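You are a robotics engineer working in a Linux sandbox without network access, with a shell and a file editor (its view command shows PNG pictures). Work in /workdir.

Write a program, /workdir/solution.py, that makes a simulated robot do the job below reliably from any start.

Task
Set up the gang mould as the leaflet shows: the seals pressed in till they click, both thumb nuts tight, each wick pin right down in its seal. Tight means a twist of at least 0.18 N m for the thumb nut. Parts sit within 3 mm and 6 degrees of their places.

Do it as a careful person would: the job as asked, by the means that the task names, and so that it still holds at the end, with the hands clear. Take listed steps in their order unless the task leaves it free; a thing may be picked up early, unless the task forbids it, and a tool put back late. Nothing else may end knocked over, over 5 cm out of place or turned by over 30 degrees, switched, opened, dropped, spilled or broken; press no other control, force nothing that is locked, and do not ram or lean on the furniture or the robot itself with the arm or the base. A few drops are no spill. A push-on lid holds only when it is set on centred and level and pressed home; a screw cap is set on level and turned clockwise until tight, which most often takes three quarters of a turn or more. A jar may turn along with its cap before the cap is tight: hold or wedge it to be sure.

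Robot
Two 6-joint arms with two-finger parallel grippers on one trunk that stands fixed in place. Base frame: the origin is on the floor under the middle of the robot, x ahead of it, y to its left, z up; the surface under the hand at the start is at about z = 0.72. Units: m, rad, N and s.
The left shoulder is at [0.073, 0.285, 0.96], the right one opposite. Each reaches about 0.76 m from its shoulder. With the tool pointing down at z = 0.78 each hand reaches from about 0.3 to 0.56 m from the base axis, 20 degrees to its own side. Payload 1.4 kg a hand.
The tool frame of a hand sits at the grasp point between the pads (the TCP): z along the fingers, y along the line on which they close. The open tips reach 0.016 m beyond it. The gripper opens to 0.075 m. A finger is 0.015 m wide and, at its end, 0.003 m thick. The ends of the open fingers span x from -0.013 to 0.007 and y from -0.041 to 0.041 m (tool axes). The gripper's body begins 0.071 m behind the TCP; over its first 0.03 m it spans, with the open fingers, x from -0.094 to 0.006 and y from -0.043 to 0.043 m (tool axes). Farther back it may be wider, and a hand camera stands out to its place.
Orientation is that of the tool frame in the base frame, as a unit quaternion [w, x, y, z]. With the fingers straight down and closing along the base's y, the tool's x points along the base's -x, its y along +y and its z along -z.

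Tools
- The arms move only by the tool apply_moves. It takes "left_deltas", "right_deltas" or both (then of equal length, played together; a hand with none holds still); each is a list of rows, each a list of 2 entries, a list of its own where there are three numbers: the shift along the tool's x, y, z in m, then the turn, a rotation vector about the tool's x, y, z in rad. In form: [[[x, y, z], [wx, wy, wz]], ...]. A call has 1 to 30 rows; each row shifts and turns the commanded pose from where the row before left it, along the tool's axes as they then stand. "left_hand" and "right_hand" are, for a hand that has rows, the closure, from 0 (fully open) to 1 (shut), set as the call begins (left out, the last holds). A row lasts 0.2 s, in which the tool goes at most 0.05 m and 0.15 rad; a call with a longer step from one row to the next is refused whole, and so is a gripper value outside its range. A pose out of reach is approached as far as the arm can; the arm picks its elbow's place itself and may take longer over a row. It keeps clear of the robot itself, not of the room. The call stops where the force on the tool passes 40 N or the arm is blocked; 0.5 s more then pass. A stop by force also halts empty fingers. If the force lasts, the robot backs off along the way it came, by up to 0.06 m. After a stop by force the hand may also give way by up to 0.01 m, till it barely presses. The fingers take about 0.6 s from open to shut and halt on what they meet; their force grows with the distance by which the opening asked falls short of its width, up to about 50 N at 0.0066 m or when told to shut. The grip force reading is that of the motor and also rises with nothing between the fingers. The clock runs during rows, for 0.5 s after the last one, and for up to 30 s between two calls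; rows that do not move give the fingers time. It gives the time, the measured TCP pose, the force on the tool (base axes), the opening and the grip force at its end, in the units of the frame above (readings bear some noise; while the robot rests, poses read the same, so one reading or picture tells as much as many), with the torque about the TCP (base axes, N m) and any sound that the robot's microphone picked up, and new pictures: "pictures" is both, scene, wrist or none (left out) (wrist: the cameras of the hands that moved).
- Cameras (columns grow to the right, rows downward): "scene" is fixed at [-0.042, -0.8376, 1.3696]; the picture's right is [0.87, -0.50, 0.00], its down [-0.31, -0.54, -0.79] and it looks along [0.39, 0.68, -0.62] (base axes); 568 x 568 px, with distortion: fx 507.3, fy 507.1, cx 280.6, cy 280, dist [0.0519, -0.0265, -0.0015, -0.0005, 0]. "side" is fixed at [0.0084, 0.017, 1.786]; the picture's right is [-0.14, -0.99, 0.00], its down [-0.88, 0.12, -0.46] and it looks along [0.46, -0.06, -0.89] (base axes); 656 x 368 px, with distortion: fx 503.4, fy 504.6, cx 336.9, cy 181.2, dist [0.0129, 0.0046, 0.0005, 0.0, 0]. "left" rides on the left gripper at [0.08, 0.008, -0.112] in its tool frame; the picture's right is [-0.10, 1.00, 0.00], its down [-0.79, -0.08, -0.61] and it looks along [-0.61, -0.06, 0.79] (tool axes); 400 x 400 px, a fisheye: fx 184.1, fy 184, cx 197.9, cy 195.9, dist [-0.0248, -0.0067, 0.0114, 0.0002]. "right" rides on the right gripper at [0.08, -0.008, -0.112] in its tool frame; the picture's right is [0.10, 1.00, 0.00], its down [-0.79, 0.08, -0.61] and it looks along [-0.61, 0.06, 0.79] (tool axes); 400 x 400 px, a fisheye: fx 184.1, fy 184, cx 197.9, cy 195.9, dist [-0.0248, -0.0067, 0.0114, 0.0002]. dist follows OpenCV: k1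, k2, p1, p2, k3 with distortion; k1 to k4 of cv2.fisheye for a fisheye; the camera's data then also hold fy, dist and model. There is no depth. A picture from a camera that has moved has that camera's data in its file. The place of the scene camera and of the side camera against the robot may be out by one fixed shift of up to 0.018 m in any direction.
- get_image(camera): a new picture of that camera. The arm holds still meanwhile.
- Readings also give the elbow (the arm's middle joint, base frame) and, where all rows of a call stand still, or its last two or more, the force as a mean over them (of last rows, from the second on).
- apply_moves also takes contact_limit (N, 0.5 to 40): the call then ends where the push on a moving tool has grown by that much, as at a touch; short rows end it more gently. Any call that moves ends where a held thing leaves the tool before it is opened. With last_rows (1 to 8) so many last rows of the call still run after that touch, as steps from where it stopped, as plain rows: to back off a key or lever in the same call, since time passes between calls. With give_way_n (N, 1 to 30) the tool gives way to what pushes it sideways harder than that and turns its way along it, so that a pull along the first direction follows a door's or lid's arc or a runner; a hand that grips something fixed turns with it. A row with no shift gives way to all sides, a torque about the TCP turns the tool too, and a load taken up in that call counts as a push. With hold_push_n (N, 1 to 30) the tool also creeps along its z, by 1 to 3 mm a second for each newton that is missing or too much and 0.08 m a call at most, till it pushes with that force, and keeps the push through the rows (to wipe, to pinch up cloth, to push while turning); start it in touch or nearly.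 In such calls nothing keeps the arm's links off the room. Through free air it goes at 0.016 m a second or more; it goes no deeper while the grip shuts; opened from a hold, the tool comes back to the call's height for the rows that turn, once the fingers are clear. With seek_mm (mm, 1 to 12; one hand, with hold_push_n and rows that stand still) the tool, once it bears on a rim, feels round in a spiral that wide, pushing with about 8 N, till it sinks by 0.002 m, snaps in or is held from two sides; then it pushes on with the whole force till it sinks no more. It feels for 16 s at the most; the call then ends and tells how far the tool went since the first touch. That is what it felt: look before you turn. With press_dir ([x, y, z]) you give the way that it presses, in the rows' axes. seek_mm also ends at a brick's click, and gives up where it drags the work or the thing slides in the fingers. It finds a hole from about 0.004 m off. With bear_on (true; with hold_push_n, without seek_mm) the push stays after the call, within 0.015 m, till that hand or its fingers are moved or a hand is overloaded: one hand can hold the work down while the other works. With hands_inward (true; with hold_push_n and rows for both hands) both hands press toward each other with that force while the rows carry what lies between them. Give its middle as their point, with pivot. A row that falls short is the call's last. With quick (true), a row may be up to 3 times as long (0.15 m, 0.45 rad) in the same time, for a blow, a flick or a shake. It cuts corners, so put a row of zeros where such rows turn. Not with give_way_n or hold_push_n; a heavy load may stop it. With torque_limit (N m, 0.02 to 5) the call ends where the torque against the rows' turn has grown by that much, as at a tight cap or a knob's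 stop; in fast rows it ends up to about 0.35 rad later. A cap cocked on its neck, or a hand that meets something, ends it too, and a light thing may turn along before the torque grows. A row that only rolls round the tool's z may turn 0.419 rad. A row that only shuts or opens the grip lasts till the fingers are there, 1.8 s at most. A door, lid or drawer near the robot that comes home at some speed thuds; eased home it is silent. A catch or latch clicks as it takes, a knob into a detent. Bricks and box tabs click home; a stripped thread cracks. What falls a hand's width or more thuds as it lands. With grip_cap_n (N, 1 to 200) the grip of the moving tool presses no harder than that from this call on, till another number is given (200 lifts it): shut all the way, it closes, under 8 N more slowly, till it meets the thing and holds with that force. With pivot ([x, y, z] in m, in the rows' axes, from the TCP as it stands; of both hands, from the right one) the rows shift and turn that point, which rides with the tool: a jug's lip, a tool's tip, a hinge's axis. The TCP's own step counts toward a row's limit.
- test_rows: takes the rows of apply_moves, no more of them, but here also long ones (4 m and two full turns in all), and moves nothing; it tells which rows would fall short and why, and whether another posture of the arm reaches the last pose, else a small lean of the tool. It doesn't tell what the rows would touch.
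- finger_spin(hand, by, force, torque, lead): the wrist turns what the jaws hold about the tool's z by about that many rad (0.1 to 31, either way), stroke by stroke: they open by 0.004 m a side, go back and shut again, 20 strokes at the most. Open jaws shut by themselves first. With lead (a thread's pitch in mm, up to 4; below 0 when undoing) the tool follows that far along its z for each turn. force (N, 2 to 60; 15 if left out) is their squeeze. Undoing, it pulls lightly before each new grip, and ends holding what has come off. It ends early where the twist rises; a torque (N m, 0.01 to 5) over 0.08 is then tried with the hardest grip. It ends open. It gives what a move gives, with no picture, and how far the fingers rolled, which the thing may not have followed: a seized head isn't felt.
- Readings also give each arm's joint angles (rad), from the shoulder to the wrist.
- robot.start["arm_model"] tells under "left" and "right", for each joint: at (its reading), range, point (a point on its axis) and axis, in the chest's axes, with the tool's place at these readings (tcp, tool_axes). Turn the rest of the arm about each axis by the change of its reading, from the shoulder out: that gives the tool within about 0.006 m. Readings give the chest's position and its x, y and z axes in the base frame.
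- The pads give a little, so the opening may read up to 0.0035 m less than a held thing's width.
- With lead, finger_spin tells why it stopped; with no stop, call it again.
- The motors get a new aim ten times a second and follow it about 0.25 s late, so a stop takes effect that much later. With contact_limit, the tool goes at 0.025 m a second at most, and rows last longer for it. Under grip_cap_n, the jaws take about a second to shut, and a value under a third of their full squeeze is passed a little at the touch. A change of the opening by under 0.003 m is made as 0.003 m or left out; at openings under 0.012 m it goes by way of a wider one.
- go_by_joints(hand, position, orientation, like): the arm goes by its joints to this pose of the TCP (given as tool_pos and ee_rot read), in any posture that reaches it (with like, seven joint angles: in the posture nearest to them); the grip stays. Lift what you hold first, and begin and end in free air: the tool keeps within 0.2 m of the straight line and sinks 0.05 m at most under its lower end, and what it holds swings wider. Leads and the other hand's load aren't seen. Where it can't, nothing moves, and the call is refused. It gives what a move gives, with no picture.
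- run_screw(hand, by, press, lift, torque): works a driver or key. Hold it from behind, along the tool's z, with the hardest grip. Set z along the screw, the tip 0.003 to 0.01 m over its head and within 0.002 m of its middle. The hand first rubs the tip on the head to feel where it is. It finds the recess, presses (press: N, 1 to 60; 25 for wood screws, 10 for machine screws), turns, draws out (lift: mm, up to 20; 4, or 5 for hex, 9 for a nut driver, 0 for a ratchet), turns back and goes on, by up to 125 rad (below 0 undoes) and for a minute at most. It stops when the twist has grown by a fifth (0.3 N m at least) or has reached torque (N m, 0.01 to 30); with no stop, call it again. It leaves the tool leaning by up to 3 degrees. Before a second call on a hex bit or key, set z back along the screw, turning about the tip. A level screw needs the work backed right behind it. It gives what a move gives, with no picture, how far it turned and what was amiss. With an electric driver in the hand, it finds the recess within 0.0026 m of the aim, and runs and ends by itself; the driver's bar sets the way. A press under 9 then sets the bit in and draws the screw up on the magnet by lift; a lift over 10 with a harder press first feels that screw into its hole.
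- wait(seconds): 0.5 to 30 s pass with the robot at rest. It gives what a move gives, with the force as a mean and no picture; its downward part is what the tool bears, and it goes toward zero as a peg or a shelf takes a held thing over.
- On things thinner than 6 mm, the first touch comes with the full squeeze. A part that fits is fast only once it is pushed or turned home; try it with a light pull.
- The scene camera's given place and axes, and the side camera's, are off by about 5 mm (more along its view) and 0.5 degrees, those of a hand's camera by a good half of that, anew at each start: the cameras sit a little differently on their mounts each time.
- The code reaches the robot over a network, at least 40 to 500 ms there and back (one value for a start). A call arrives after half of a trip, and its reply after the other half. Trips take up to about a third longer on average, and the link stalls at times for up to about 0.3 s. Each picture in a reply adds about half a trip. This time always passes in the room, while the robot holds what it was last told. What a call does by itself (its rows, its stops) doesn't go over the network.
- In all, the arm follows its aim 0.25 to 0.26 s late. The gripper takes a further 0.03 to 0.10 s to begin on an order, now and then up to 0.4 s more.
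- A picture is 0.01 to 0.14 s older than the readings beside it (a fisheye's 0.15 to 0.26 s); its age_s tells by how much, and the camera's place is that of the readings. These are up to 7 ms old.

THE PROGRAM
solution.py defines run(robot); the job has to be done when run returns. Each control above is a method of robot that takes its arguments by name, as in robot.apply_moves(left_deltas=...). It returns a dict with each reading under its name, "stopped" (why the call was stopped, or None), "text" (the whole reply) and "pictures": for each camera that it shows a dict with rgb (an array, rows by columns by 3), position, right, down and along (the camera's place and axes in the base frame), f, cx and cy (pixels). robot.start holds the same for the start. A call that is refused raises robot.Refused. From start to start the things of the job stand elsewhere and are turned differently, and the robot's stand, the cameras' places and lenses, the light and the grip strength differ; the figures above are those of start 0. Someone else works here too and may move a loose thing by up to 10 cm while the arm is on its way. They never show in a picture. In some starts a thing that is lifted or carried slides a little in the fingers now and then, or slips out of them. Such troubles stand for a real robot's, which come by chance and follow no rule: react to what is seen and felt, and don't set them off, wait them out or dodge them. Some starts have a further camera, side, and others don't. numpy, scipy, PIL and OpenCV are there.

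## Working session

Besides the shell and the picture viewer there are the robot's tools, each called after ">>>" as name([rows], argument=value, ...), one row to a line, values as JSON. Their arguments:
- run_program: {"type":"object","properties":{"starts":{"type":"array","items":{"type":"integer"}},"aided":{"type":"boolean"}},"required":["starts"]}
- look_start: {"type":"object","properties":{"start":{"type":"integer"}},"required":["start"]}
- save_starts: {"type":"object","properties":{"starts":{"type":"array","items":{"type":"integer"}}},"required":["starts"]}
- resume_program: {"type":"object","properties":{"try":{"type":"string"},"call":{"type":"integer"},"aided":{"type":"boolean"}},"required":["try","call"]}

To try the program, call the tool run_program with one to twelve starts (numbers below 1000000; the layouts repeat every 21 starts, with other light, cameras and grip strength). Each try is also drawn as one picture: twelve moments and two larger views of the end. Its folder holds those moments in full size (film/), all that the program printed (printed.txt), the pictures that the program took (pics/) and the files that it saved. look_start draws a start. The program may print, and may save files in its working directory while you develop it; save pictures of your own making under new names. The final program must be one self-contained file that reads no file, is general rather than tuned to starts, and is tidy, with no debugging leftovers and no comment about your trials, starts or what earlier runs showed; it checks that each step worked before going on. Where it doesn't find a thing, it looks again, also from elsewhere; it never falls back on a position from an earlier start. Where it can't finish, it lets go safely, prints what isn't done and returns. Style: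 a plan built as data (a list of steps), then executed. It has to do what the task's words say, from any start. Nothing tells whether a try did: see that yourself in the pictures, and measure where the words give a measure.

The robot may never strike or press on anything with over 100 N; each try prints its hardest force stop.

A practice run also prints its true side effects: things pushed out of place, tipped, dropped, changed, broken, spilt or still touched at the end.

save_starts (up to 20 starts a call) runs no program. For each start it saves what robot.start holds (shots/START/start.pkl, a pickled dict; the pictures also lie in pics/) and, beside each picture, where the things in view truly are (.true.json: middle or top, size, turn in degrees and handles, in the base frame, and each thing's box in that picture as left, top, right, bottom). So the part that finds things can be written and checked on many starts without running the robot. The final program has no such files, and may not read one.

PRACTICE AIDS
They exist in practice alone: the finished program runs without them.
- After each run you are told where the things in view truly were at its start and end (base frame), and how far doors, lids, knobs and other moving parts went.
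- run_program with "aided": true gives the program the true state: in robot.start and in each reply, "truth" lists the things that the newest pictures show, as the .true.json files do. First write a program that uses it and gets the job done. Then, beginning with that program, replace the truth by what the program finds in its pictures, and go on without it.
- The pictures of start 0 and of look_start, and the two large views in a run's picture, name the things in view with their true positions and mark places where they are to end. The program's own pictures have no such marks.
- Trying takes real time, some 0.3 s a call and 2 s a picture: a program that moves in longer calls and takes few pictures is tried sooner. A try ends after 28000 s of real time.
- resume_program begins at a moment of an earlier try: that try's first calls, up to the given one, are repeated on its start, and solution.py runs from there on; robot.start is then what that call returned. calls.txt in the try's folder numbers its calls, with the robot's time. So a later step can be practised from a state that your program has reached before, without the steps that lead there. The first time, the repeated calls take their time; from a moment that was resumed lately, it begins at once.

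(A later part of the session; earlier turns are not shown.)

```bash
cd /workdir && cat s/g_bench.py
```

```text
# ---------------------------------------------------------------- the bench and what stands on it

BACK_OFF = 0.04
HAND = Shape([block(0.1, 0.05, -0.25, 0.02)])
PITCHES = np.arange(-25, 66, 5) * DEG
ALL_PITCHES = np.arange(-180, 180, 5) * DEG
YAWS = np.arange(-180, 180, 10) * DEG


def grips(height, yaws=(0,), places=(0,), pitches=PITCHES):
    """Poses in the tool's frame of a part that is gripped at that height, for each lean of the hand."""
    return inv([shift([0, y, height]) @ leaning(yaw, pitch) @ shift(-TIP)
                for yaw, y, pitch in product(yaws, places, pitches)])


@dataclass(eq=False)
class Kind:
    """A kind of part: how it is found, gripped and seated."""
    name: str
    count: int
    shape: Shape
    spot: tuple  # colour, height, and the radii of the spot and of its surround
    holds: np.ndarray
    width: float  # across the fingers
    squeeze: float
    seat: float  # height of its foot in the mould
    entry: float  # length of the straight way down into its seat
    exit: float = 0.012  # length of the straight way up from where it waits
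    foot: float = 0.0  # height of its foot while it waits
    weight: float = 0.1
    yaws: tuple = tuple(YAWS)  # turns about its axis that leave it the same
    squashes: tuple = (1.0,)  # shares of its width that may be left in the grip
    rests: tuple = (0,)  # tilts of its axis at which it comes to rest, in degrees; first that on its side
    leeway: float = 0.0  # a tilt from which it safely falls upright, in degrees
    key: callable = None  # the colour by which its silhouette is seen


@dataclass(eq=False)
class Part:
    kind: Kind
    pose: np.ndarray
    home: np.ndarray = None  # where it was taken from
    seat: np.ndarray = None  # where it has been brought
    clicked: bool = False
    seated: bool = False
    doubtful: bool = False  # it may lie another way up than its pose tells

    @property
    def body(self):
        return self.kind.shape, self.pose

    @property
    def middle(self):
        return carry(self.pose, self.kind.shape.solids[0, 5:].mean() * Z)


SEALS = Kind("seal", 4, SEAL, (redness, 0.013, (0, 0.014), (0.024, 0.034)), grips(0.015),
             width=0.031, squeeze=16, seat=0.012, entry=0.004, squashes=(1.0, 0.95, 0.9, 0.85))
TUBES = Kind("tube", 4, TUBE, (darkness, 0.104, (0, 0.013), (0.018, 0.026)), grips(0.085),
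             width=0.038, squeeze=200, seat=0.02, entry=0.0105, weight=1.3)
PLATES = Kind("plate", 1, PLATE, (blueness, 0.008, (0, 0.025), ()),
              grips(0, (-90 * DEG, 90 * DEG), np.arange(-2, 3) * 0.027),
              width=0.056, squeeze=200, seat=0.096, entry=0.0375, foot=PLATE_REST - TABLE, weight=2.7, yaws=(0.0,))
NUTS = Kind("nut", 2, NUT, (brassiness, 0.015, (0.004, 0.013), (0.021, 0.03)), grips(0.012),
            width=0.029, squeeze=25, seat=0.104, entry=0.0295, weight=0.7)
CAPS = Kind("cap", 4, CAP, (greenness, 0.013, (0.01, 0.022), (0.03, 0.04)), grips(0.0075),
            width=0.046, squeeze=20, seat=0.1165, entry=0.0075, squashes=(1.0, 0.97, 0.94))
PINS = Kind("pin", 4, PIN, (darkness, 0.141, (0, 0.006), (0.012, 0.02)), grips(0.1315),
            width=0.012, squeeze=200, seat=0.015, entry=0.1205, exit=0.05, foot=0.004)
KINDS = (PLATES, PINS, TUBES, SEALS, CAPS, NUTS)


def fallen(kind, shape, pitches=ALL_PITCHES, **changes):
    """The kind that a part has while it does not stand upright."""
    return replace(kind, shape=shape, holds=grips(shape.middle, pitches=pitches), foot=0.0, exit=0.012, **changes)


FALLEN = {
    SEALS: fallen(SEALS, Tumbled(SEAL, 0.005, [(0.008, 1, 0.002)]),
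                  key=redness, rests=(113, 0, 90, 180), leeway=35, width=0.036),
    TUBES: fallen(TUBES, Tumbled(TUBE, 0.09), np.arange(-65, 121, 5) * DEG,
                  key=greyness, rests=(87, 0, 180), leeway=8, spot=(greyness, 0.022, (0, 0.015), (0.032, 0.042))),
    NUTS: fallen(NUTS, Tumbled(NUT, 0.013, [(0.0204, 1, 0.0036), (0, -1, 0.0036)]),
                 key=brassiness, rests=(90, 0, 49, 180), leeway=18),
    CAPS: fallen(CAPS, Tumbled(CAP, 0.0075, [(0.017, 1, 0.0035), (0.009, -1, 0.002)]),
                 key=greenness, rests=(90, 0, 180), leeway=35),
    PINS: fallen(PINS, Tumbled(PIN, 0.135),
                 key=greyness, rests=(88, 75, 100), spot=(darkness, 0.008, (0, 0.006), (0.014, 0.022))),
}
# A plate that is off its rest is taken by the web between its middle holes, and goes back there first.
STRAY_PLATES = replace(PLATES, holds=grips(0.0045), width=0.0165, foot=0.0, exit=0.03, yaws=(0.0, np.pi))
TWO_FACED = (SEALS, NUTS, CAPS)  # from afar these look the same upside down
UPRIGHT = {lying: kind for kind, lying in FALLEN.items()}

PARK = (0.27, 0.36, 0.98, 0, 0)  # x, y, z, yaw and pitch (degrees) of the left hand; the right is its mirror image
LOOKOUTS = np.array([(0.36, 0.32, 0.95, 0, -5), (0.48, 0.36, 0.96, 10, 20), (0.46, 0.26, 0.95, -45, 15),
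                     (0.42, 0.10, 0.94, -80, 10), (0.38, -0.04, 0.94, -45, 18), (0.33, 0.04, 0.94, -25, -3),
                     (0.47, 0.07, 0.94, -10, 22), (0.40, 0.14, 0.95, 25, 10)])
DETOURS = np.array([(0, 0, 0, 0, 0), (-0.01, 0.02, 0.01, 10, 3), (-0.02, 0, 0.02, -10, 6)])


def posture(arm, x, y, z, yaw, pitch):
    s = np.sign(SHOULDER[arm.side][1])
    return inverse(arm.side, shift([x, s * y, z]) @ leaning(s * yaw * DEG, pitch * DEG))


class Bench:
    """Both arms, and where everything is as far as the pictures tell."""

    def __init__(self, robot):
        self.robot = robot
        self.arms = [Arm(robot, side) for side in SHOULDER]
        self.base = self.leaflet = self.rack = self.rest = None
        self.parts = []
        self.mirages = []  # places where a part seemed to be, but was not
        self.dropped = set()  # names of the kinds of which a part has fallen
        self.searches = 0

    def lookouts(self):
        """The places to look from, a little different for each search."""
        self.searches += 1
        return LOOKOUTS + DETOURS[(self.searches - 1) % len(DETOURS)]

    def survey(self):
        """Calibrates both arms and finds everything on the table."""
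        views, lookouts = {}, self.lookouts()
        for arm in self.arms:
            arm.errors = ERROR_MEAN
            arm.anchor(posture(arm, *PARK))
        for arm in self.arms:
            views[arm] = []
            for lookout in lookouts:
                arm.glide([posture(arm, *lookout)])
                views[arm].append(arm.snap())
            arm.glide([posture(arm, *PARK)])
            arm.calibrate_mount(views[arm])
        everything = sum(views.values(), [])
        self.rest = find_plate(everything, PLATE_REST)
        for rough, arm in product((True, False), self.arms):
            calibrate(arm, views[arm], [(PLATE, self.rest)], rough)
        self.base = find_base(everything, self.rest)
        for arm in self.arms:
            calibrate(arm, views[arm], [(PLATE, self.rest), (BASE, self.base)], False)
        self.leaflet = find_leaflet(everything, self.base)
        self.rack = find_rack(self.spots(everything, PINS))
        self.parts = [Part(PLATES, self.rest)]
        for y in RACK_HOLES:
            self.parts.append(Part(PINS, self.match(everything, PINS, self.rack @ shift([0, y, PINS.foot])).pose))
        self.find_loose(everything)
        if any(map(self.missing, KINDS)):
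            self.look_again()

    def match(self, views, kind, pose, rise=1e-5, scales=(3, 2, 1.5, 1), blockers=()):
        """Fits a part that stands upright near a pose; `rise` is how far its height may be out."""
        shape = RACKED_PIN if kind is PINS else kind.shape
        slack = spread(0.004, rise, 0.03 if kind is STRAY_PLATES else 1e-5, 0.015 if shape is PLATE else 1e-5)
        return fit(views, [(shape, pose)], slack, scales, blockers=blockers)

    def missing(self, kind):
        return kind.count - sum(part.kind.name == kind.name for part in self.parts)

    def find_standing(self, views, kind):
        """The parts of this kind that seem to stand upright, the likeliest first."""
        blockers = [part.body for part in self.parts]
        if kind is PLATES:
            kind, guesses = STRAY_PLATES, [find_plate(views, TABLE + rise) for rise in (0.005, 0.12)]
            matches = [self.match(views, kind, guess, 0.01, (8, 6, 5, 4, 3, 2, 1.5, 1), blockers) for guess in guesses]
        else:
            spots = best_spots(self.spots(views, kind), self.missing(kind) + 2, 0.15)
            matches = [self.match(views, kind, standing(*xy, TABLE + kind.foot), blockers=blockers) for xy in spots]
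        for match in matches: note('  found', kind.name, mm(place_of(match.pose)), match.count, f2(match.support), f2([tilt_of(match.pose) / DEG, yaw_of(match.pose) / DEG]))  #D
        matches.sort(key=lambda match: -match.support)
        return [Part(kind, match.pose) for match in matches if match.support > 0.48]

    def lying_spots(self, views, kind):
        """For each cell, how clearly the views show a fallen part on the table, the base or the plate there."""
        floors = self.floor(GRID) - TABLE
        rises = [0] if kind.name == "tube" else [rise for rise in (0, 0.018, 0.104) if rise < floors.max() + 0.005]
        scores = sum(self.spots(views, kind, rise) * (abs(floors - rise) < 0.005) for rise in rises)
        for place in self.mirages:
            scores[norm(GRID - place) < 0.025] *= 0.6
        return scores

    def find_fallen(self, views, kind):
        """The parts of this kind that seem to lie about, the likeliest first."""
        lying, found = FALLEN[kind], []
        scores = self.lying_spots(views, lying)
        for part in self.parts:
            scores[norm(GRID - part.middle[:2]) < 0.015 * (part.kind is kind)] = 0
        for xy in best_spots(scores, self.missing(kind) + 2, 0.2):
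            foot = np.r_[xy, self.floor(xy)]
            near = sorted(views, key=lambda view: norm(view.eye - foot) + (not view.shows(view.project(foot))))[:4]
            agreement, pose = ways_of_lying(near, lying, foot, self.obstacles())[0]
            found.append((scores[norm(GRID - xy) < MM].max() + 0.5 * agreement, Part(lying, pose, doubtful=True)))
            note('  lying', kind.name, mm(foot), f2([found[-1][0], agreement, tilt_of(pose) / DEG]))  #D
        return [part for _, part in sorted(found, key=lambda pair: -pair[0])]

    def floor(self, xy):
        """The height of the table, the base or the plate at these places."""
        heights = np.full(xy.shape[:-1], TABLE)
        for shape, pose in [(BASE, self.base)] + [part.body for part in self.parts if part.kind is PLATES]:
            _, _, hx, hy, _, _, top = shape.solids[0]
            over = (abs((xy - pose[:2, 3]) @ pose[:2, :2]) < [hx, hy]).all(-1)
            heights = np.where(over, pose[2, 3] + top, heights)
        return heights

    def find_loose(self, views):
        """Finds the parts that are missing, and anew those that are free. One that may have fallen is doubtful."""
        held = [arm.part for arm in self.arms]
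        for kind in KINDS:
            before = [part for part in self.loose(kind) if not part.kind.foot and part not in held]
            self.parts = [part for part in self.parts if part not in before]
            for search in (self.find_standing, self.find_fallen)[:1 + (kind in FALLEN)]:
                for part in search(views, kind) if self.missing(kind) else ():
                    taken = self.fixtures()[:2] + [other.body for other in self.parts if other not in held]
                    if self.missing(kind) and clearance(shift(part.middle), np.zeros((1, 4)), taken) > 0.001:
                        known = any(norm(place_of(old.pose - part.pose)) < 0.02
                                    for old in before if old.kind is kind and not old.doubtful)
                        part.doubtful |= kind in TWO_FACED and kind.name in self.dropped and not known
                        self.parts.append(part)

    def look_again(self):
        """Finds the loose parts once more, with every hand that is free."""
        views, lookouts = [], self.lookouts()
        for arm in self.arms:
            if not arm.part:
                self.park(self.other(arm))
                for lookout in lookouts:
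                    with suppress(Trouble):
                        self.travel(arm, arm.tool(posture(arm, *lookout)))
                        arm.open_to(FULL_OPENING)
                        views.append(self.look(arm))
        self.find_loose(views)

    def spots(self, views, kind, rise=0.0):
        colour, height, inner, outer = kind.spot
        scores = spot_map(views, colour, TABLE + rise + height, inner, outer).astype(np.float32)
        local = carry(inv(self.base), np.concatenate([GRID, 0 * GRID[..., :1]], -1))
        return scores * ((abs(local[..., 0] - 0.035) < 0.29) & (abs(local[..., 1] - 0.02) < 0.6))

    @property
    def edge(self):
        """How far ahead the table begins."""
        return self.base[0, 3] - 0.255

    def other(self, arm):
        return next(a for a in self.arms if a is not arm)

    def fixtures(self):
        return [(BASE, self.base), (LEAFLET, self.leaflet), (RACK, self.rack), (REST, self.rest)]

    def obstacles(self, but=None):
        return self.fixtures() + [part.body for part in self.parts if part is not but]

    def loose(self, kind):
        return [part for part in self.parts if part.kind.name == kind.name and part.seat is None]

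    def seat(self, kind, y):
        return self.base @ shift([0, y, kind.seat])

    def brought_to(self, seat):
        return next((part for part in self.parts if part.seat is not None and np.allclose(part.seat, seat)), None)

    def landmarks(self):
        return [(BASE, self.base)] + [part.body for part in self.parts
                                      if part.pose is self.rest or part.seated and part.kind in (PLATES, TUBES, CAPS)]

    def look(self, arm):
        """A picture whose camera pose is pinned to the mould, if enough of the mould shows."""
        view = arm.snap()
        view.mask_hand(arm.mount)
        view.pose = arm.camera()
        if arm.part:
            arm.part.pose = arm.tool() @ arm.hold
        before = view.pose  #D
        match = sight(view, self.landmarks(), (0.002, 0.006), (3, 2, 1.5, 1, 1), [part.body for part in self.parts])
        note('   look', len(LOG) - 1, match and (match.count, f2(match.support), mm(carry(view.pose @ inv(before), place_of(arm.tool())) - place_of(arm.tool()))))  #D
        if match:
            arm.sightings.append((view.q, view.pose, match.covariance))
            arm.calibrate()
            arm.nearby = np.eye(4)
            arm.nearby = view.pose @ inv(arm.camera())
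        keep_view((len(LOG) - 1, {**view.__dict__, 'rgb': cv2.imencode('.png', view.rgb)[1], 'clear': cv2.imencode('.png', view.clear)[1]}, arm.mount, [(p.kind.name, p.pose) for p in self.parts], self.base))  #D
        return view

    def travel(self, arm, tool):
        """Takes the hand, and what it holds, by a free way to a pose."""
        step = six_of(inv(arm.tool()) @ tool)
        if norm(step[:3]) > 0.1 or norm(step[3:]) > 0.3:
            arm.nearby = np.eye(4)
        if arm.room(arm.joints_for(tool)) < -0.07:
            raise Trouble(f"the {arm.side} hand cannot reach")
        balls = np.vstack([finger_balls(max(arm.opening, FULL_OPENING * (1 - arm.closure))), BODY_BALLS])
        if arm.part:
            balls = np.vstack([balls, load_balls(arm.part.kind.shape, arm.hold)])
        things = self.obstacles(arm.part) + [(HAND, self.other(arm).tool())]
        arm.glide(find_way(arm, arm.joints_for(tool), balls, things))

    def park(self, arm):
        arm.nearby = np.eye(4)
        if abs(arm.aim - posture(arm, *PARK)).max() > 0.1:
            self.travel(arm, arm.tool(posture(arm, *PARK)))

    def rate(self, arm, holds, poses, rise, opening, things):
        """The cost of having a part at each of the poses, for each way of holding it; infinite if impossible."""
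        tools = poses[None] @ inv(holds)[:, None]
        lowest = carry(tools, TIP)[..., 2] - abs(tools[..., 2, 1]) * opening / 2
        able = (tools[..., 2, 2] < -0.35) & (abs(tools[..., 2, 1]) < 0.55) & (lowest > TABLE + 0.0035)
        costs, tools = np.full(able.shape, np.inf), tools[able]
        stops = np.stack([tools, shift(rise / 2 * Z) @ tools, shift(rise * Z) @ tools, tools @ shift(-BACK_OFF * Z)], 1)
        q = arm.joints_for(stops)
        room = arm.room(q).min(-1)
        sight_lines = carry(tools, np.linspace(place_of(arm.mount) - BACK_OFF * Z, TIP, 16))
        able[able] = reached = (room > 0.02) & (TRUNK.distance(sight_lines).min(-1) > 0.024)
        if reached.any():
            tools, stops, q, room = tools[reached], stops[reached], q[reached], room[reached]
            fingers, bulk = (clearance(stops, balls, things).min(-1) for balls in (finger_balls(opening), BODY_BALLS))
            pitch, backward = np.arccos(np.minimum(-tools[:, 2, 2], 1)), np.maximum(tools[:, 2, 0], 0)
            costs[able] = np.where((fingers > 0) & (bulk > 0), 0, np.inf) + (
                np.exp(-fingers / 0.003) + 2 * np.exp(-bulk / 0.006) + 2 * np.exp(-room / 0.08)
                + 1.5 * pitch ** 2 + 5 * backward + 0.08 * q[:, 0, 5] ** 2)
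            for setback in arm.setbacks:
                apart = norm(six_of(inv(setback) @ tools) / [0.08, 0.08, 0.08, 0.3, 0.3, 0.3])
                costs[able] += np.exp(-apart ** 2)
        off_centre = norm(carry(inv(holds), TIP)[:, :2])
        return costs + (off_centre[:, None] / 0.041) ** 4
```

```bash
cd /workdir && cat s/b_shapes.py; cat s/c_vision.py
```

```text
# ---------------------------------------------------------------- shapes of the parts and of the hand

PLAIN = np.zeros(3)  # an edge with any change of colour; the others name the colour that lies inside it
BLUISH = np.array([-1, 0, 1]) / np.sqrt(2)
REDDISH = np.array([1, -2, 0]) / np.sqrt(5)
GREENISH = np.array([-3, 5, -2]) / np.sqrt(38)
BRASSY = np.array([0, 0, -1])
DARK = -np.ones(3) / np.sqrt(3)
ANY, FAR, NEAR = 0, -1, 1  # an edge counts from all sides, or only on the side away from or toward the camera


def edge_rows(points, tangents, outwards, tint, side):
    columns = [points, tangents, outwards, tint, [side]]
    return np.hstack([np.broadcast_to(c, (len(points), np.shape(c)[-1])) for c in columns])


def rim(radius, z, tint, side=ANY, y=0.0, count=32):
    """A level circle; with a negative radius it is the rim of a hole."""
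    angles = (np.arange(count) + 0.5) * 2 * np.pi / count
    out = np.stack([np.cos(angles), np.sin(angles), 0 * angles], 1)
    return edge_rows([0, y, z] + abs(radius) * out, np.cross(Z, out), np.sign(radius) * out, tint, side)


def stroke(a, b, outward, tint, side=ANY, step=0.005):
    a, b = np.array(a, float), np.array(b, float)
    count = max(2, round(norm(b - a) / step))
    points = a + (np.arange(count)[:, None] + 0.5) / count * (b - a)
    return edge_rows(points, (b - a) / norm(b - a), outward, tint, side)


def border(hx, hy, z, tint, side=ANY, corner=0.006):
    """A level rectangle without its corners."""
    return np.vstack([stroke([s * hx, corner - hy, z], [s * hx, hy - corner, z], s * X, tint, side) for s in (-1, 1)]
                     + [stroke([corner - hx, s * hy, z], [hx - corner, s * hy, z], s * Y, tint, side, 0.003)
                        for s in (-1, 1)])


def drum(radius, z0, z1, y=0.0, x=0.0):
    return [x, y, 0, 0, radius, z0, z1]


def block(hx, hy, z0, z1, x=0.0, y=0.0):
    return [x, y, hx, hy, 0, z0, z1]


class Shape:
    """A rigid thing in its own frame, whose origin is the middle of its foot.

    `solids` (drums and blocks) give its bulk. `edges` and `flanks` (radius, z0, z1, y, tint of a round wall)
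    give what a camera sees of it.
    """

    def __init__(self, solids, edges=(), flanks=()):
        self.solids = np.array(solids, float).reshape(-1, 7)
        self.edges = np.vstack([np.zeros((0, 13)), *edges])
        self.flanks = list(flanks)

    def distance(self, points):
        """Signed distance of points from the bulk."""
        p, s = points[..., None, :], self.solids
        dx, dy = abs(p[..., 0] - s[:, 0]) - s[:, 2], abs(p[..., 1] - s[:, 1]) - s[:, 3]
        out = np.hypot(np.maximum(dx, 0), np.maximum(dy, 0)) + np.minimum(np.maximum(dx, dy), 0) - s[:, 4]
        up = np.maximum(s[:, 5] - p[..., 2], p[..., 2] - s[:, 6])
        return (np.hypot(np.maximum(out, 0), np.maximum(up, 0)) + np.minimum(np.maximum(out, up), 0)).min(-1)

    def hides(self, eye, points, margin=0.0):
        """Which of the points lie behind the bulk."""
        s, ray = self.solids, (points - eye)[:, None] + 1e-9
        reach = s[:, 2:4] + s[:, 4:5]
        low, high = np.c_[s[:, :2] - reach, s[:, 5]] - margin, np.c_[s[:, :2] + reach, s[:, 6]] + margin
        a, b = (low - eye) / ray, (high - eye) / ray
        first, last = np.maximum(np.minimum(a, b).max(-1), 0), np.minimum(np.maximum(a, b).min(-1), 1)
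        axis, flat = s[:, :2] - eye[:2], ray[..., :2]
        nearest = np.clip((axis * flat).sum(-1) / (flat ** 2).sum(-1), first, last)
        return ((first < last) & ((s[:, 4] == 0) | (norm(nearest[..., None] * flat - axis) < s[:, 4] + margin))).any(1)

    def outline(self, eye):
        """The edges that can be seen from a point."""
        facing = ((eye - self.edges[:, :3]) * self.edges[:, 6:9]).sum(1)
        rows = [self.edges[facing * self.edges[:, 12] >= 0]]
        for radius, z0, z1, y, tint in self.flanks:
            dx, dy = eye[0], eye[1] - y
            if np.hypot(dx, dy) > 1.2 * radius:
                for angle in np.arctan2(dy, dx) + np.array([-1, 1]) * np.arccos(radius / np.hypot(dx, dy)):
                    out = np.array([np.cos(angle), np.sin(angle), 0])
                    rows.append(stroke([0, y, z0] + radius * out, [0, y, z1] + radius * out, out, tint, step=0.003))
        rows = np.vstack(rows)
        return rows[~self.hides(eye, rows[:, :3], -0.3 * MM)]


class Tumbled(Shape):
    """A round part that may lie any way up. Its edges are its silhouette, in pictures that are keyed to its colour.

    `middle` is the height on its axis about which it is turned, and `holes` has the height, the side (1 for
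    the top, -1 for the foot) and the radius of each dark hole on the axis.
    """

    def __init__(self, shape, middle, holes=()):
        rims = []
        for (radius, *ends), end in product(shape.solids[:, 4:], (0, 1)):
            rims.append(rim(radius, ends[end], -DARK, count=8 + int(2 * radius / MM)))
            rims[-1][:, 8] = 2 * end - 1
        super().__init__(shape.solids, rims, [(*solid, 0, -DARK) for solid in shape.solids[:, 4:]])
        self.middle, self.holes, self.length = middle, holes, shape.solids[:, 6].max()

    def outline(self, eye):
        rows = super().outline(eye)
        rays = rows[:, :3] - eye
        across = np.cross(rays, rows[:, 3:6])
        rows[:, 6:9] = across * (np.sign((across * rows[:, 6:9]).sum(1)) / (norm(across) + 1e-12))[:, None]
        return rows[~self.hides(eye, eye + 2 * (rays + 0.4 * MM * rows[:, 6:9]))]

    def lying(self, tilt):
        """Its pose on a floor through the origin, with the axis tilted that far and the middle over the origin."""
        lowest = (self.solids[:, 5:] * np.cos(tilt) - self.solids[:, 4:5] * np.sin(tilt)).min()
        return shift([-self.middle * np.sin(tilt), 0, -lowest]) @ turn(1, tilt)


POCKETS = (np.arange(4) - 1.5) * 0.054
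POSTS = np.array([-0.14, 0.14])
BASE_TOP, POST_TOP, STUD_TOP = 0.016, 0.0965, 0.1335
PLATE_REST = TABLE + 0.012

BASE = Shape([block(0.04, 0.16, 0, BASE_TOP)] + [drum(0.01, 0, POST_TOP, y) for y in POSTS]
             + [drum(0.004, POST_TOP, STUD_TOP, y) for y in POSTS],
             [border(0.0402, 0.1599, BASE_TOP, BLUISH)]
             + [rim(-0.0199, BASE_TOP, PLAIN, y=y, count=24) for y in POCKETS])
PLATE = Shape([block(0.028, 0.158, 0, 0.008)],
              [border(0.0278, 0.1578, 0.008, BLUISH, FAR)]
              + [rim(-0.0195, 0.008, BLUISH, FAR, y, 24) for y in POCKETS]
              + [rim(-0.0041, 0.008, BLUISH, FAR, y, 8) for y in POSTS])
SEAL = Shape([drum(0.019, 0, 0.007), drum(0.0156, 0.007, 0.015), drum(0.013, 0.015, 0.0166)],
             [rim(0.019, 0, REDDISH, NEAR), rim(0.019, 0.007, REDDISH, FAR), rim(0.0141, 0.0166, REDDISH, FAR),
              rim(0.0156, 0.00704, PLAIN, NEAR)],
             [(0.019, 0, 0.007, 0, REDDISH), (0.0156, 0.009, 0.015, 0, REDDISH)])
TUBE = Shape([drum(0.019, 0, 0.102), drum(0.0228, 0.073, 0.076), drum(0.017, 0.102, 0.104)],
             [rim(-0.0157, 0.104, -DARK), rim(0.019, 0.102, PLAIN, NEAR), rim(0.02275, 0.076, PLAIN),
              rim(0.019, 0.0761, PLAIN, NEAR), rim(0.019, 0, PLAIN, NEAR)],
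             [(0.019, 0.078, 0.101, 0, PLAIN), (0.019, 0.002, 0.07, 0, PLAIN)])
HUB_TOP = 0.019
CAP = Shape([drum(0.023, 0, 0.0156), drum(0.0065, 0.0156, HUB_TOP)],
            [rim(0.0229, 0, GREENISH, NEAR), rim(0.0229, 0.0156, GREENISH, FAR), rim(-0.0195, 0.0156, PLAIN, FAR)],
            [(0.0229, 0, 0.0156, 0, GREENISH)])
NUT = Shape([drum(0.0146, 0.0075, 0.0204), drum(0.0081, 0, 0.0075)],
            [rim(0.0146, 0.0075, BRASSY, NEAR), rim(0.0146, 0.0204, PLAIN), rim(-0.004, 0.0204, -DARK, count=12),
             rim(0.0081, 0, PLAIN, NEAR, count=16)],
            [(0.0146, 0.0075, 0.0204, 0, BRASSY), (0.0081, 0, 0.0075, 0, PLAIN)])
PIN = Shape([drum(0.0064, 0.129, 0.1457), drum(0.0015, 0, 0.129)],
            [rim(0.0064, 0.129, DARK, NEAR, count=12), rim(0.0064, 0.1457, DARK, FAR, count=12)],
            [(0.0064, 0.129, 0.1457, 0, DARK), (0.0017, 0.008, 0.126, 0, DARK)])
RACKED_PIN = Shape(PIN.solids, [PIN.edges], [PIN.flanks[0], (0.0017, 0.045, 0.126, 0, DARK)])
PIN_POINT = 0.0015  # the height at which the rod is last seen
RACK = Shape([block(0.014, 0.09, 0, 0.04)])
MOULD = Shape([block(0.028, 0.158, 0, 0.125), block(0.023, 0.104, 0, 0.136)])
REST = Shape([block(0.036, 0.004, -0.012, 0, y=y) for y in (-0.117, 0.117)] + [block(0.005, 0.117, -0.012, -0.008)])
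TRUNK = Shape([block(0.147, 0.42, 0.797, 0.851)] + [drum(0.05, 0.8, 1.044, y, x=0.049) for y in (-0.3, 0.3)])
RACK_HOLES = (np.arange(4) - 1.5) * 0.046
RACK_TOP = 0.0425  # the height at which its holes are seen
LEAFLET_LEAN = turn(1, 30 * DEG)
LEAFLET = Shape([block(0.1, 0.214, 0, 0.297, x=0.1)],
                [stroke(-0.2126 * Y, 0.2126 * Y, -Z, BLUISH, step=0.01)]
                + [stroke(s * 0.2126 * Y, s * 0.2126 * Y + 0.09 * Z, s * Y, BLUISH) for s in (-1, 1)])

# A finger from its tip to its root: z, thickness and front edge, in the tool frame.
FINGER = MM * np.array([[16, 2.4, -4], [14, 2.6, -5.5], [7, 3.9, -11.5], [0, 5.1, -17.2], [-7, 6.2, -22.1],
                        [-14, 7.7, -26.5], [-22, 11, -31.6], [-34, 15.9, -39.5], [-46, 20.8, -66], [-56, 24, -92],
                        [-71, 24, -94]])
TIP = np.array([0.003, 0, 0.012])  # the middle of the finger tips' round ends, in the tool frame
FINGER_BACK = 0.0064
CAMERA_MOUNT = {
    side: np.array([[0.0976 * s, -0.78694, -0.60926, 0.0801], [0.99522, 0.0773 * s, 0.05965 * s, y],
                    [0, -0.61217, 0.79072, z], [0, 0, 0, 1]])
    for side, s, y, z in (("left", -1, 0.0086, -0.1117), ("right", 1, -0.0069, -0.112))}


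def finger_shape(opening):
    """The dark outline of both fingers as the hand's own camera sees it."""
    edges = []
    for s in (-1, 1):
        outer = [[FINGER_BACK - 0.0087 * z, s * (opening / 2 + thick), z] for z, thick, _ in FINGER[1:9]]
        inner = [[x * MM, s * opening / 2, z * MM]
                 for x, z in ((-6.84, 12), (-14.32, 4), (-21.47, -6), (-28.93, -18), (-38.14, -32))]
        for chain, outward in ((outer, s * Y), (inner, -s * Y)):
            edges += [stroke(a, b, outward, DARK, step=0.0025) for a, b in zip(chain, chain[1:])]
    return Shape([], edges)


def hand_pieces(opening):
    """Corner points of convex pieces that make up the hand."""
    pieces = [np.array(list(product((-0.094, 0.012), (-0.05, 0.05), (-0.069, -0.101)))),
              np.array(list(product((-0.075, -0.012), (-0.033, 0.033), (-0.101, -0.22))))]
    for s, upper in product((-1, 1), range(1, len(FINGER))):
        pieces.append(np.array([[x, s * (opening / 2 + y), z] for z, thick, front in FINGER[upper - 1:upper + 1]
                                for x in (front, FINGER_BACK) for y in (0, thick)]))
    return pieces


def finger_balls(opening):
    """Balls (x, y, z, radius) that fill the fingers."""
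    return np.array([[x, s * (opening / 2 + thick / 2), z - 0.001, thick / 2]
                     for s in (-1, 1) for z, thick, front in FINGER[1:-1]
                     for x in np.linspace(front + thick / 2, FINGER_BACK - thick / 2, 4)])


# Balls that fill the rest of the hand, with some margin: its body, the wrist and the camera.
BODY_BALLS = np.array([[x, y, -0.086, 0.022] for x in (-0.079, -0.044, -0.008) for y in (-0.033, 0, 0.033)]
                      + [[-0.044, 0, z, 0.038] for z in (-0.125, -0.165, -0.205, -0.24)] + [[-0.09, 0, -0.175, 0.04]]
                      + [[0.015, 0, -0.12, 0.02], [0.05, 0, -0.125, 0.02], [0.088, 0, -0.118, 0.027]])


# ---------------------------------------------------------------- pictures


class View:
    """A picture of a hand camera, with the arm's joints at that moment and the camera's pose."""

    def __init__(self, picture, side, q, opening):
        self.rgb = np.asarray(picture["rgb"], np.uint8)
        self.focal = np.array([picture["f"], picture["fy"]])
        self.centre = np.array([picture["cx"], picture["cy"]])
        self.bend = np.r_[np.array(picture["dist"])[::-1], 1]
        self.side, self.q, self.opening = side, q, opening
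        self.pose = forward(side, q) @ CAMERA_MOUNT[side]
        self.clear = np.zeros(self.rgb.shape[:2], np.uint8)
        half = len(self.clear) // 2
        cv2.circle(self.clear, (half, half), half - 6, 1, -1)

    def mask_hand(self, mount):
        """Marks the pixels that the hand itself covers."""
        hand = np.zeros_like(self.clear)
        for corners in hand_pieces(self.opening):
            mix = np.linspace(0, 1, 5)[:, None, None, None]
            points = (mix * corners[:, None] + (1 - mix) * corners).reshape(-1, 3)
            pixels = self.lens(carry(inv(mount), points))
            cv2.fillConvexPoly(hand, cv2.convexHull(np.round(pixels).astype(np.int32)), 1)
        self.clear[cv2.dilate(hand, np.ones((5, 5), np.uint8)) > 0] = 0

    def keyed(self, colour):
        """The same view with a picture that is the brighter the more it has of a colour."""
        view, logs = copy(self), np.log(cv2.GaussianBlur(self.rgb.astype(np.float32), (0, 0), 0.6) + 8)
        view.rgb = np.dstack([40 * colour(*np.moveaxis(logs, -1, 0))] * 3)
        return view

    def lens(self, points):
        off_axis = np.hypot(points[..., 0], points[..., 1]) + 1e-12
        angle = np.minimum(np.arctan2(off_axis, points[..., 2]), 1.7)
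        scale = angle * np.polyval(self.bend, angle ** 2) / off_axis
        return points[..., :2] * scale[..., None] * self.focal + self.centre

    def project(self, points):
        return self.lens((points - self.eye) @ self.pose[:3, :3])

    @property
    def eye(self):
        return place_of(self.pose)

    def shows(self, pixels):
        column, row = np.moveaxis(np.clip(np.round(pixels).astype(int), 0, len(self.clear) - 1), -1, 0)
        return self.clear[row, column] > 0

    def sample(self, pixels):
        """Colours at a two-dimensional array of pixel positions."""
        return cv2.remap(np.asarray(self.rgb, np.float32), pixels.astype(np.float32), None, cv2.INTER_CUBIC,
                         borderMode=cv2.BORDER_REPLICATE)


@dataclass
class Match:
    """A fitted pose, its covariance, the number of edge points in view and the share of them that fit."""
    pose: np.ndarray
    covariance: np.ndarray
    count: int
    support: float


def edge_offsets(view, pixels, normals, tints, scale):
    """How far along its normal each edge point finds its edge in the picture, and how strong that edge is."""
    steps = np.arange(-max(4, 2.5 * scale), max(4, 2.5 * scale) + 0.1, 0.5)
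    across = pixels[:, None] + steps[:, None] * normals[:, None]
    along = (normals[:, ::-1] * [-1, 1])[:, None]
    colours = sum(view.sample(across + k * along) for k in (-1, 0, 1)) / 3
    slope = -2 * gaussian_filter1d(colours, 1.2, axis=1, order=1)
    response = np.where(tints.any(1)[:, None], np.einsum("nsc,nc->ns", slope, tints), norm(slope))
    before, here, after = response[:, :-2], response[:, 1:-1], response[:, 2:]
    peaks = np.where((here > before) & (here >= after) & (here > 2), here, 0)
    best = np.arange(len(peaks)), np.argmax(np.sqrt(peaks) * np.exp(-(steps[1:-1] / scale) ** 2 / 2), 1)
    curve = np.minimum(before[best] - 2 * here[best] + after[best], -1e-6)
    offsets = steps[1:-1][best[1]] + 0.25 * (before[best] - after[best]) / curve
    return np.where(peaks[best] > 0, offsets, 9.0), peaks[best]


def visible_edges(view, shape, pose, blockers):
    """Points, tangents, outward directions and tints of the edges that a view should show."""
    rows = shape.outline(carry(inv(pose), view.eye))
    points = carry(pose, rows[:, :3])
    keep = view.shows(view.project(points))
    for other, where in blockers:
        back = inv(where)
        keep &= ~other.hides(carry(back, view.eye), carry(back, points), 1.5 * MM)
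    return points[keep], rows[keep, 3:6] @ pose[:3, :3].T, rows[keep, 6:9] @ pose[:3, :3].T, rows[keep, 9:12]


def fit(views, things, covariance, scales, frame=None, blockers=()):
    """Moves (shape, pose) pairs as one body till their edges lie on those of the views.

    The covariance tells how far they may move, in `frame` (by default that of the first). `scales` are
    the widths in pixels of the successive searches. Returns where that frame went.
    """
    frame = things[0][1] if frame is None else frame
    stiffness, six = inv(covariance), np.zeros(6)
    for scale in scales:
        moved = frame @ rigid(six)
        slopes, offsets, strengths = [np.zeros((0, 6))], [np.zeros(0)], [np.zeros(0)]
        for view, (shape, pose) in product(views, things):
            others = [blocker for blocker in blockers if blocker[1] is not pose]
            points, tangents, outwards, tints = visible_edges(view, shape, moved @ inv(frame) @ pose, others)
            if not len(points):
                continue
            pixels = view.project(points)
            flow = np.stack([view.project(points + 1e-5 * axis) - pixels for axis in (X, Y, Z)], -1) / 1e-5
            normals = np.einsum("nij,nj->ni", flow, tangents)[:, ::-1] * [-1, 1]
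            normals *= (np.sign(np.einsum("ni,nij,nj->n", normals, flow, outwards)) / (norm(normals) + 1e-9))[:, None]
            offset, strength = edge_offsets(view, pixels, normals, tints, scale)
            pull = np.einsum("ni,nij->nj", normals, flow) @ frame[:3, :3]
            slopes.append(np.hstack([pull, np.cross((points - place_of(moved)) @ frame[:3, :3], pull)]))
            offsets.append(offset)
            strengths.append(strength)
        slopes, offsets, strengths = map(np.concatenate, (slopes, offsets, strengths))
        step = np.zeros(6)
        for _ in range(5):
            misfit = (offsets - slopes @ step) / (0.5 * scale)
            weighted = slopes.T * strengths / (strengths + 6) / (1 + misfit ** 2) ** 2 / (0.5 * scale) ** 2
            step = np.linalg.solve(weighted @ slopes + stiffness, weighted @ offsets - stiffness @ six)
        six = six + step
    fitting = (strengths > 3) & (abs(offsets - slopes @ step) < 0.7)
    return Match(frame @ rigid(six), inv(weighted @ slopes + stiffness), len(fitting),
                 fitting.sum() / max(len(fitting), 1))


def best_fit(view, bodies, covariance, frame, blockers, leaps):
    """Fits the likeliest of some (shape, pose) pairs; if none fits well, begins anew after each leap in `frame`."""
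    def best(starts):
        return max((fit([view], [(shape, start @ inv(frame) @ pose)], covariance, (4, 3, 2, 1.5, 1), start, blockers)
                    for start, (shape, pose) in product(starts, bodies)), key=lambda match: match.support)

    near = best([frame])
    far = best(frame @ leaps) if near.support < 0.68 else near
    return far if far.support > near.support + 0.2 else near


def contrast(views, shape, poses, reach=3 * MM, most=120):
    """For each trial pose, how well the shape's tinted edges show in the views, from -1 to 1."""
    total, count = np.zeros(len(poses)), np.full(len(poses), 10.0)
    for view in views:
        rows = shape.outline(carry(inv(poses[len(poses) // 2]), view.eye))
        rows = rows[rows[:, 9:12].any(1)]
        rows = rows[::len(rows) // most + 1]
        inside, outside = (view.project(carry(poses, rows[:, :3] + s * reach * rows[:, 6:9])) for s in (-1, 1))
        seen = view.shows(inside) & view.shows(outside)
        total += (np.tanh(((view.sample(inside) - view.sample(outside)) * rows[:, 9:12]).sum(-1) / 20) * seen).sum(1)
        count += seen.sum(1)
    return total / count


def hole_shows(view, pose, holes):
    """Positive if the hole that should face the camera is seen, negative if it is not, and 0 if none should."""
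    eye = carry(inv(pose), view.eye)
    for z, side, radius in holes:
        if side * (eye[2] - z) > 0.45 * norm(eye):
            rings = np.vstack([rim(ring, z, PLAIN, count=12)[:, :3] for ring in (0.4 * radius, 1.2 * radius + MM)])
            pixels = view.project(carry(pose, rings)) + np.array(list(product((-1, 0, 1), repeat=2)))[:, None]
            inner, outer = np.split(np.log(np.maximum(view.sample(pixels), 0).sum(-1) + 30), 2, axis=1)
            return np.clip((np.quantile(outer, 0.3, axis=1) - inner.mean(1)).max() / 0.2, 0, 1.5) - 0.6
    return 0.0


def collar_shows(view, pose):
    """From -1 to 1: how much clearer a line runs across a tube at its collar than as far from the other end."""
    eye, sharpness = carry(inv(pose), view.eye), []
    sides = 0.02 * turn(2, np.arctan2(eye[1], eye[0]) + np.linspace(-0.7, 0.7, 7))[:, None, :3, 0]
    for height in (0.0745, 0.0295):
        pixels = view.project(carry(pose, sides + (height + np.arange(-12, 12, 0.5) * MM)[:, None] * Z))
        if view.shows(pixels).all(1).sum() < 3:
            return 0.0
        brightness = np.log(np.maximum(view.sample(pixels), 0).sum(-1) + 30)[view.shows(pixels).all(1)]
        sharpness.append(np.median(abs(gaussian_filter1d(brightness, 1.5, order=2))[:, 4:-4].max(1)))
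    return (sharpness[0] - sharpness[1]) / (sum(sharpness) + 1e-3)


def rod_end(view, pose, guess):
    """The height on a pin at which the dark line of its rod ends in the picture; None if that is not plain to see."""
    heights = guess + np.arange(32, -26, -0.5) * MM
    across = np.cross(pose[:3, 2], place_of(pose) - view.eye)
    offsets = np.array([-4.5, -3.5, -0.6, 0.6, 3.5, 4.5])[:, None] * MM * across / norm(across)
    pixels = view.project(carry(pose, heights[:, None] * Z)[:, None] + offsets)
    left, middle, right = np.log(np.maximum(view.sample(pixels), 0).sum(-1) + 30).reshape(-1, 3, 2).mean(-1).T
    ridge = np.minimum(left, right) - middle
    ends = np.arange(24, len(heights) - 16)
    above = np.array([ridge[end - 20:end].mean() for end in ends])
    below = np.array([abs(ridge[end:end + 16]).mean() for end in ends])
    best = (np.minimum(above, 0.15 + 0.2 * above) - below).argmax()
    around = slice(ends[best] - 8, ends[best] + 10)
    note('   rod', mm(heights[ends[best]] - guess), f2([above[best], below[best], np.ptp([left[around], right[around]])]))  #D
    if above[best] < 0.08 or below[best] > min(0.1, 0.4 * above[best]) or np.ptp([left[around], right[around]]) > 0.6:
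        return None
    half = np.cumsum(ridge[around] - above[best] / 2).argmax()
    return heights[around][half]


def pull_to_rod_end(view, match, pose):
    """Corrects the match of a pin at `pose` so that its rod ends where it is seen to; returns by how much."""
    ends = (rod_end(view, pose, PIN_POINT + guess) for guess in (0, 0.03, -0.03))
    seen = next((end for end in ends if end is not None), None)
    if seen is None:
        return np.inf
    end, axis = carry(pose, PIN_POINT * Z), pose[:3, 2]
    ray = (end - view.eye) / norm(end - view.eye)
    normal = axis - (axis @ ray) * ray
    slope = (np.array([normal, np.cross(end - place_of(match.pose), normal)]) @ match.pose[:3, :3]).ravel()
    gain = match.covariance @ slope / (slope @ match.covariance @ slope + (0.4 * MM * norm(normal)) ** 2)
    match.pose = match.pose @ rigid(gain * (normal @ axis) * (seen - PIN_POINT))
    return abs(seen - PIN_POINT)
```

```bash
cd /workdir && ls runs/043_start216 | head -20; ls runs/043_start216/pics | tail -40 | tr '\n' ' '; echo; tail -5 runs/043_start216/calls.txt | cut -c1-300; cat s/y_dev.py; cat build.sh
```

```text
calls.txt
film
film.png
pics
printed.txt
solution.py
774_right.json 774_right.png 784_right.json 784_right.png 786_right.json 786_right.png 788_right.json 788_right.png 794_right.json 794_right.png 796_right.json 796_right.png 800_right.json 800_right.png 810_right.json 810_right.png 812_right.json 812_right.png 814_right.json 814_right.png 821_right.json 821_right.png 823_right.json 823_right.png 826_right.json 826_right.png 836_right.json 836_right.png 838_right.json 838_right.png 840_right.json 840_right.png 849_right.json 849_right.png 851_right.json 851_right.png 854_right.json 854_right.png 863_right.json 863_right.png 
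796 1612.8 s apply_moves
797 1614.1 s apply_moves
798 1615.7 s apply_moves
799 1616.5 s apply_moves
800 1620.0 s apply_moves
# ---- development wrapper
import pickle, io, os, time, traceback
LOG = []
def keep_view(v):
    with open('views.pk', 'ab') as f: pickle.dump(v, f)
def note(*a):
    with open('notes.txt', 'a') as f: print(*a, file=f)
def f2(v): return np.round(np.asarray(v, float), 2).tolist()
def mm(v): return np.round(np.asarray(v) * 1000, 1).tolist()
class Recorder:
    def __init__(s, robot): s.r = robot; s.start = robot.start; s.Refused = robot.Refused; s.n = 0; s.clock = robot.start['clock']; LOG.append(('start', {}, dict(robot.start)))
    def __getattr__(s, name):
        f = getattr(s.r, name)
        def call(**kw):
            r = f(**kw); s.n += 1; s.clock = r.get('clock', s.clock); LOG.append((name, kw, {k: v for k, v in r.items() if k != 'pictures'}))
            for line in r.get('text', '').split('\n'):
                if not line.startswith(('clock', 'stops so far', 'left_', 'right_', 'chest', 'left joints allow', 'right joints allow')) and line.strip(): note('   !', len(LOG) - 1, line[:260])
            return r
        return call
def _rebuild(name): return object.__new__(globals()[name])
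class _P(pickle.Pickler):
    def persistent_id(s, o):
        if isinstance(o, Recorder): return ('robot',)
        if isinstance(o, type) and globals().get(o.__name__) is o and o.__module__ == Arm.__module__: return ('g', o.__name__)
        if o is _rebuild: return ('g', '_rebuild')
        if type(o).__name__ in ('Shape', 'Kind'):
            for k, v in globals().items():
                if v is o: return ('g', k)
            if o in UPRIGHT: return ('f', UPRIGHT[o].name.upper() + 'S')
    def reducer_override(s, o):
        if type(o).__module__ == Arm.__module__ and globals().get(type(o).__name__) is type(o): return _rebuild, (type(o).__name__,), o.__dict__
        return NotImplemented
def dump(o, f):
    with open(f, 'wb') as h: _P(h).dump(o)
def undump(f, robot=None):
    class U(pickle.Unpickler):
        def persistent_load(s, i): return robot if i[0] == 'robot' else FALLEN[globals()[i[1]]] if i[0] == 'f' else globals()[i[1]]
    return U(open(f, 'rb')).load()
def checkpoint(job, label):
    rec = job.robot; os.makedirs('ck', exist_ok=True)
    dump((rec.n, job), 'ck/%04d_%.2f_%s.pkl' % (rec.n, rec.clock, label.replace(' ', '-')))
    note('== ck', rec.n, 't', rec.clock, label)
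def resumed(rec):
    if rec.start['clock'] == 0: return None
    import glob
    f = open('/workdir/ckpt/use.txt').read().split()
    f = min(f, key=lambda x: abs(float(os.path.basename(x).split('_')[1]) - rec.start['clock']))
    rec.n, job = undump(f, rec); note('resumed', f, rec.start['clock']); job.__dict__.setdefault('mirages', []); job.__dict__.setdefault('dropped', set()); [a.__dict__.setdefault('setbacks', []) for a in job.arms]; return job
def wrapped(main):
    def run(robot):
        rec = Recorder(robot); t = time.time()
        try: main(rec)
        except BaseException: note(traceback.format_exc()); print(traceback.format_exc()[-900:])
        finally: pickle.dump(LOG, open("log.pkl", "wb")); note('real', round(time.time() - t), 'sim', rec.clock, 'calls', rec.n, 'cpu', round(time.process_time()))
    return run
#!/bin/bash
# build.sh            -> dev build of the full program;  build.sh x/foo.py -> experiment;  build.sh final -> clean program
cd /workdir
if [ "$1" = final ]; then cat s/[a-x]_*.py | grep -v '#D$' > solution.py
elif [ -z "$1" ]; then (cat s/[a-y]_*.py; echo 'run = wrapped(run)') > solution.py
else cat s/[a-y]_*.py "$@" > solution.py; fi
python -c "import ast;ast.parse(open('/workdir/solution.py').read())" && wc -l solution.py
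```

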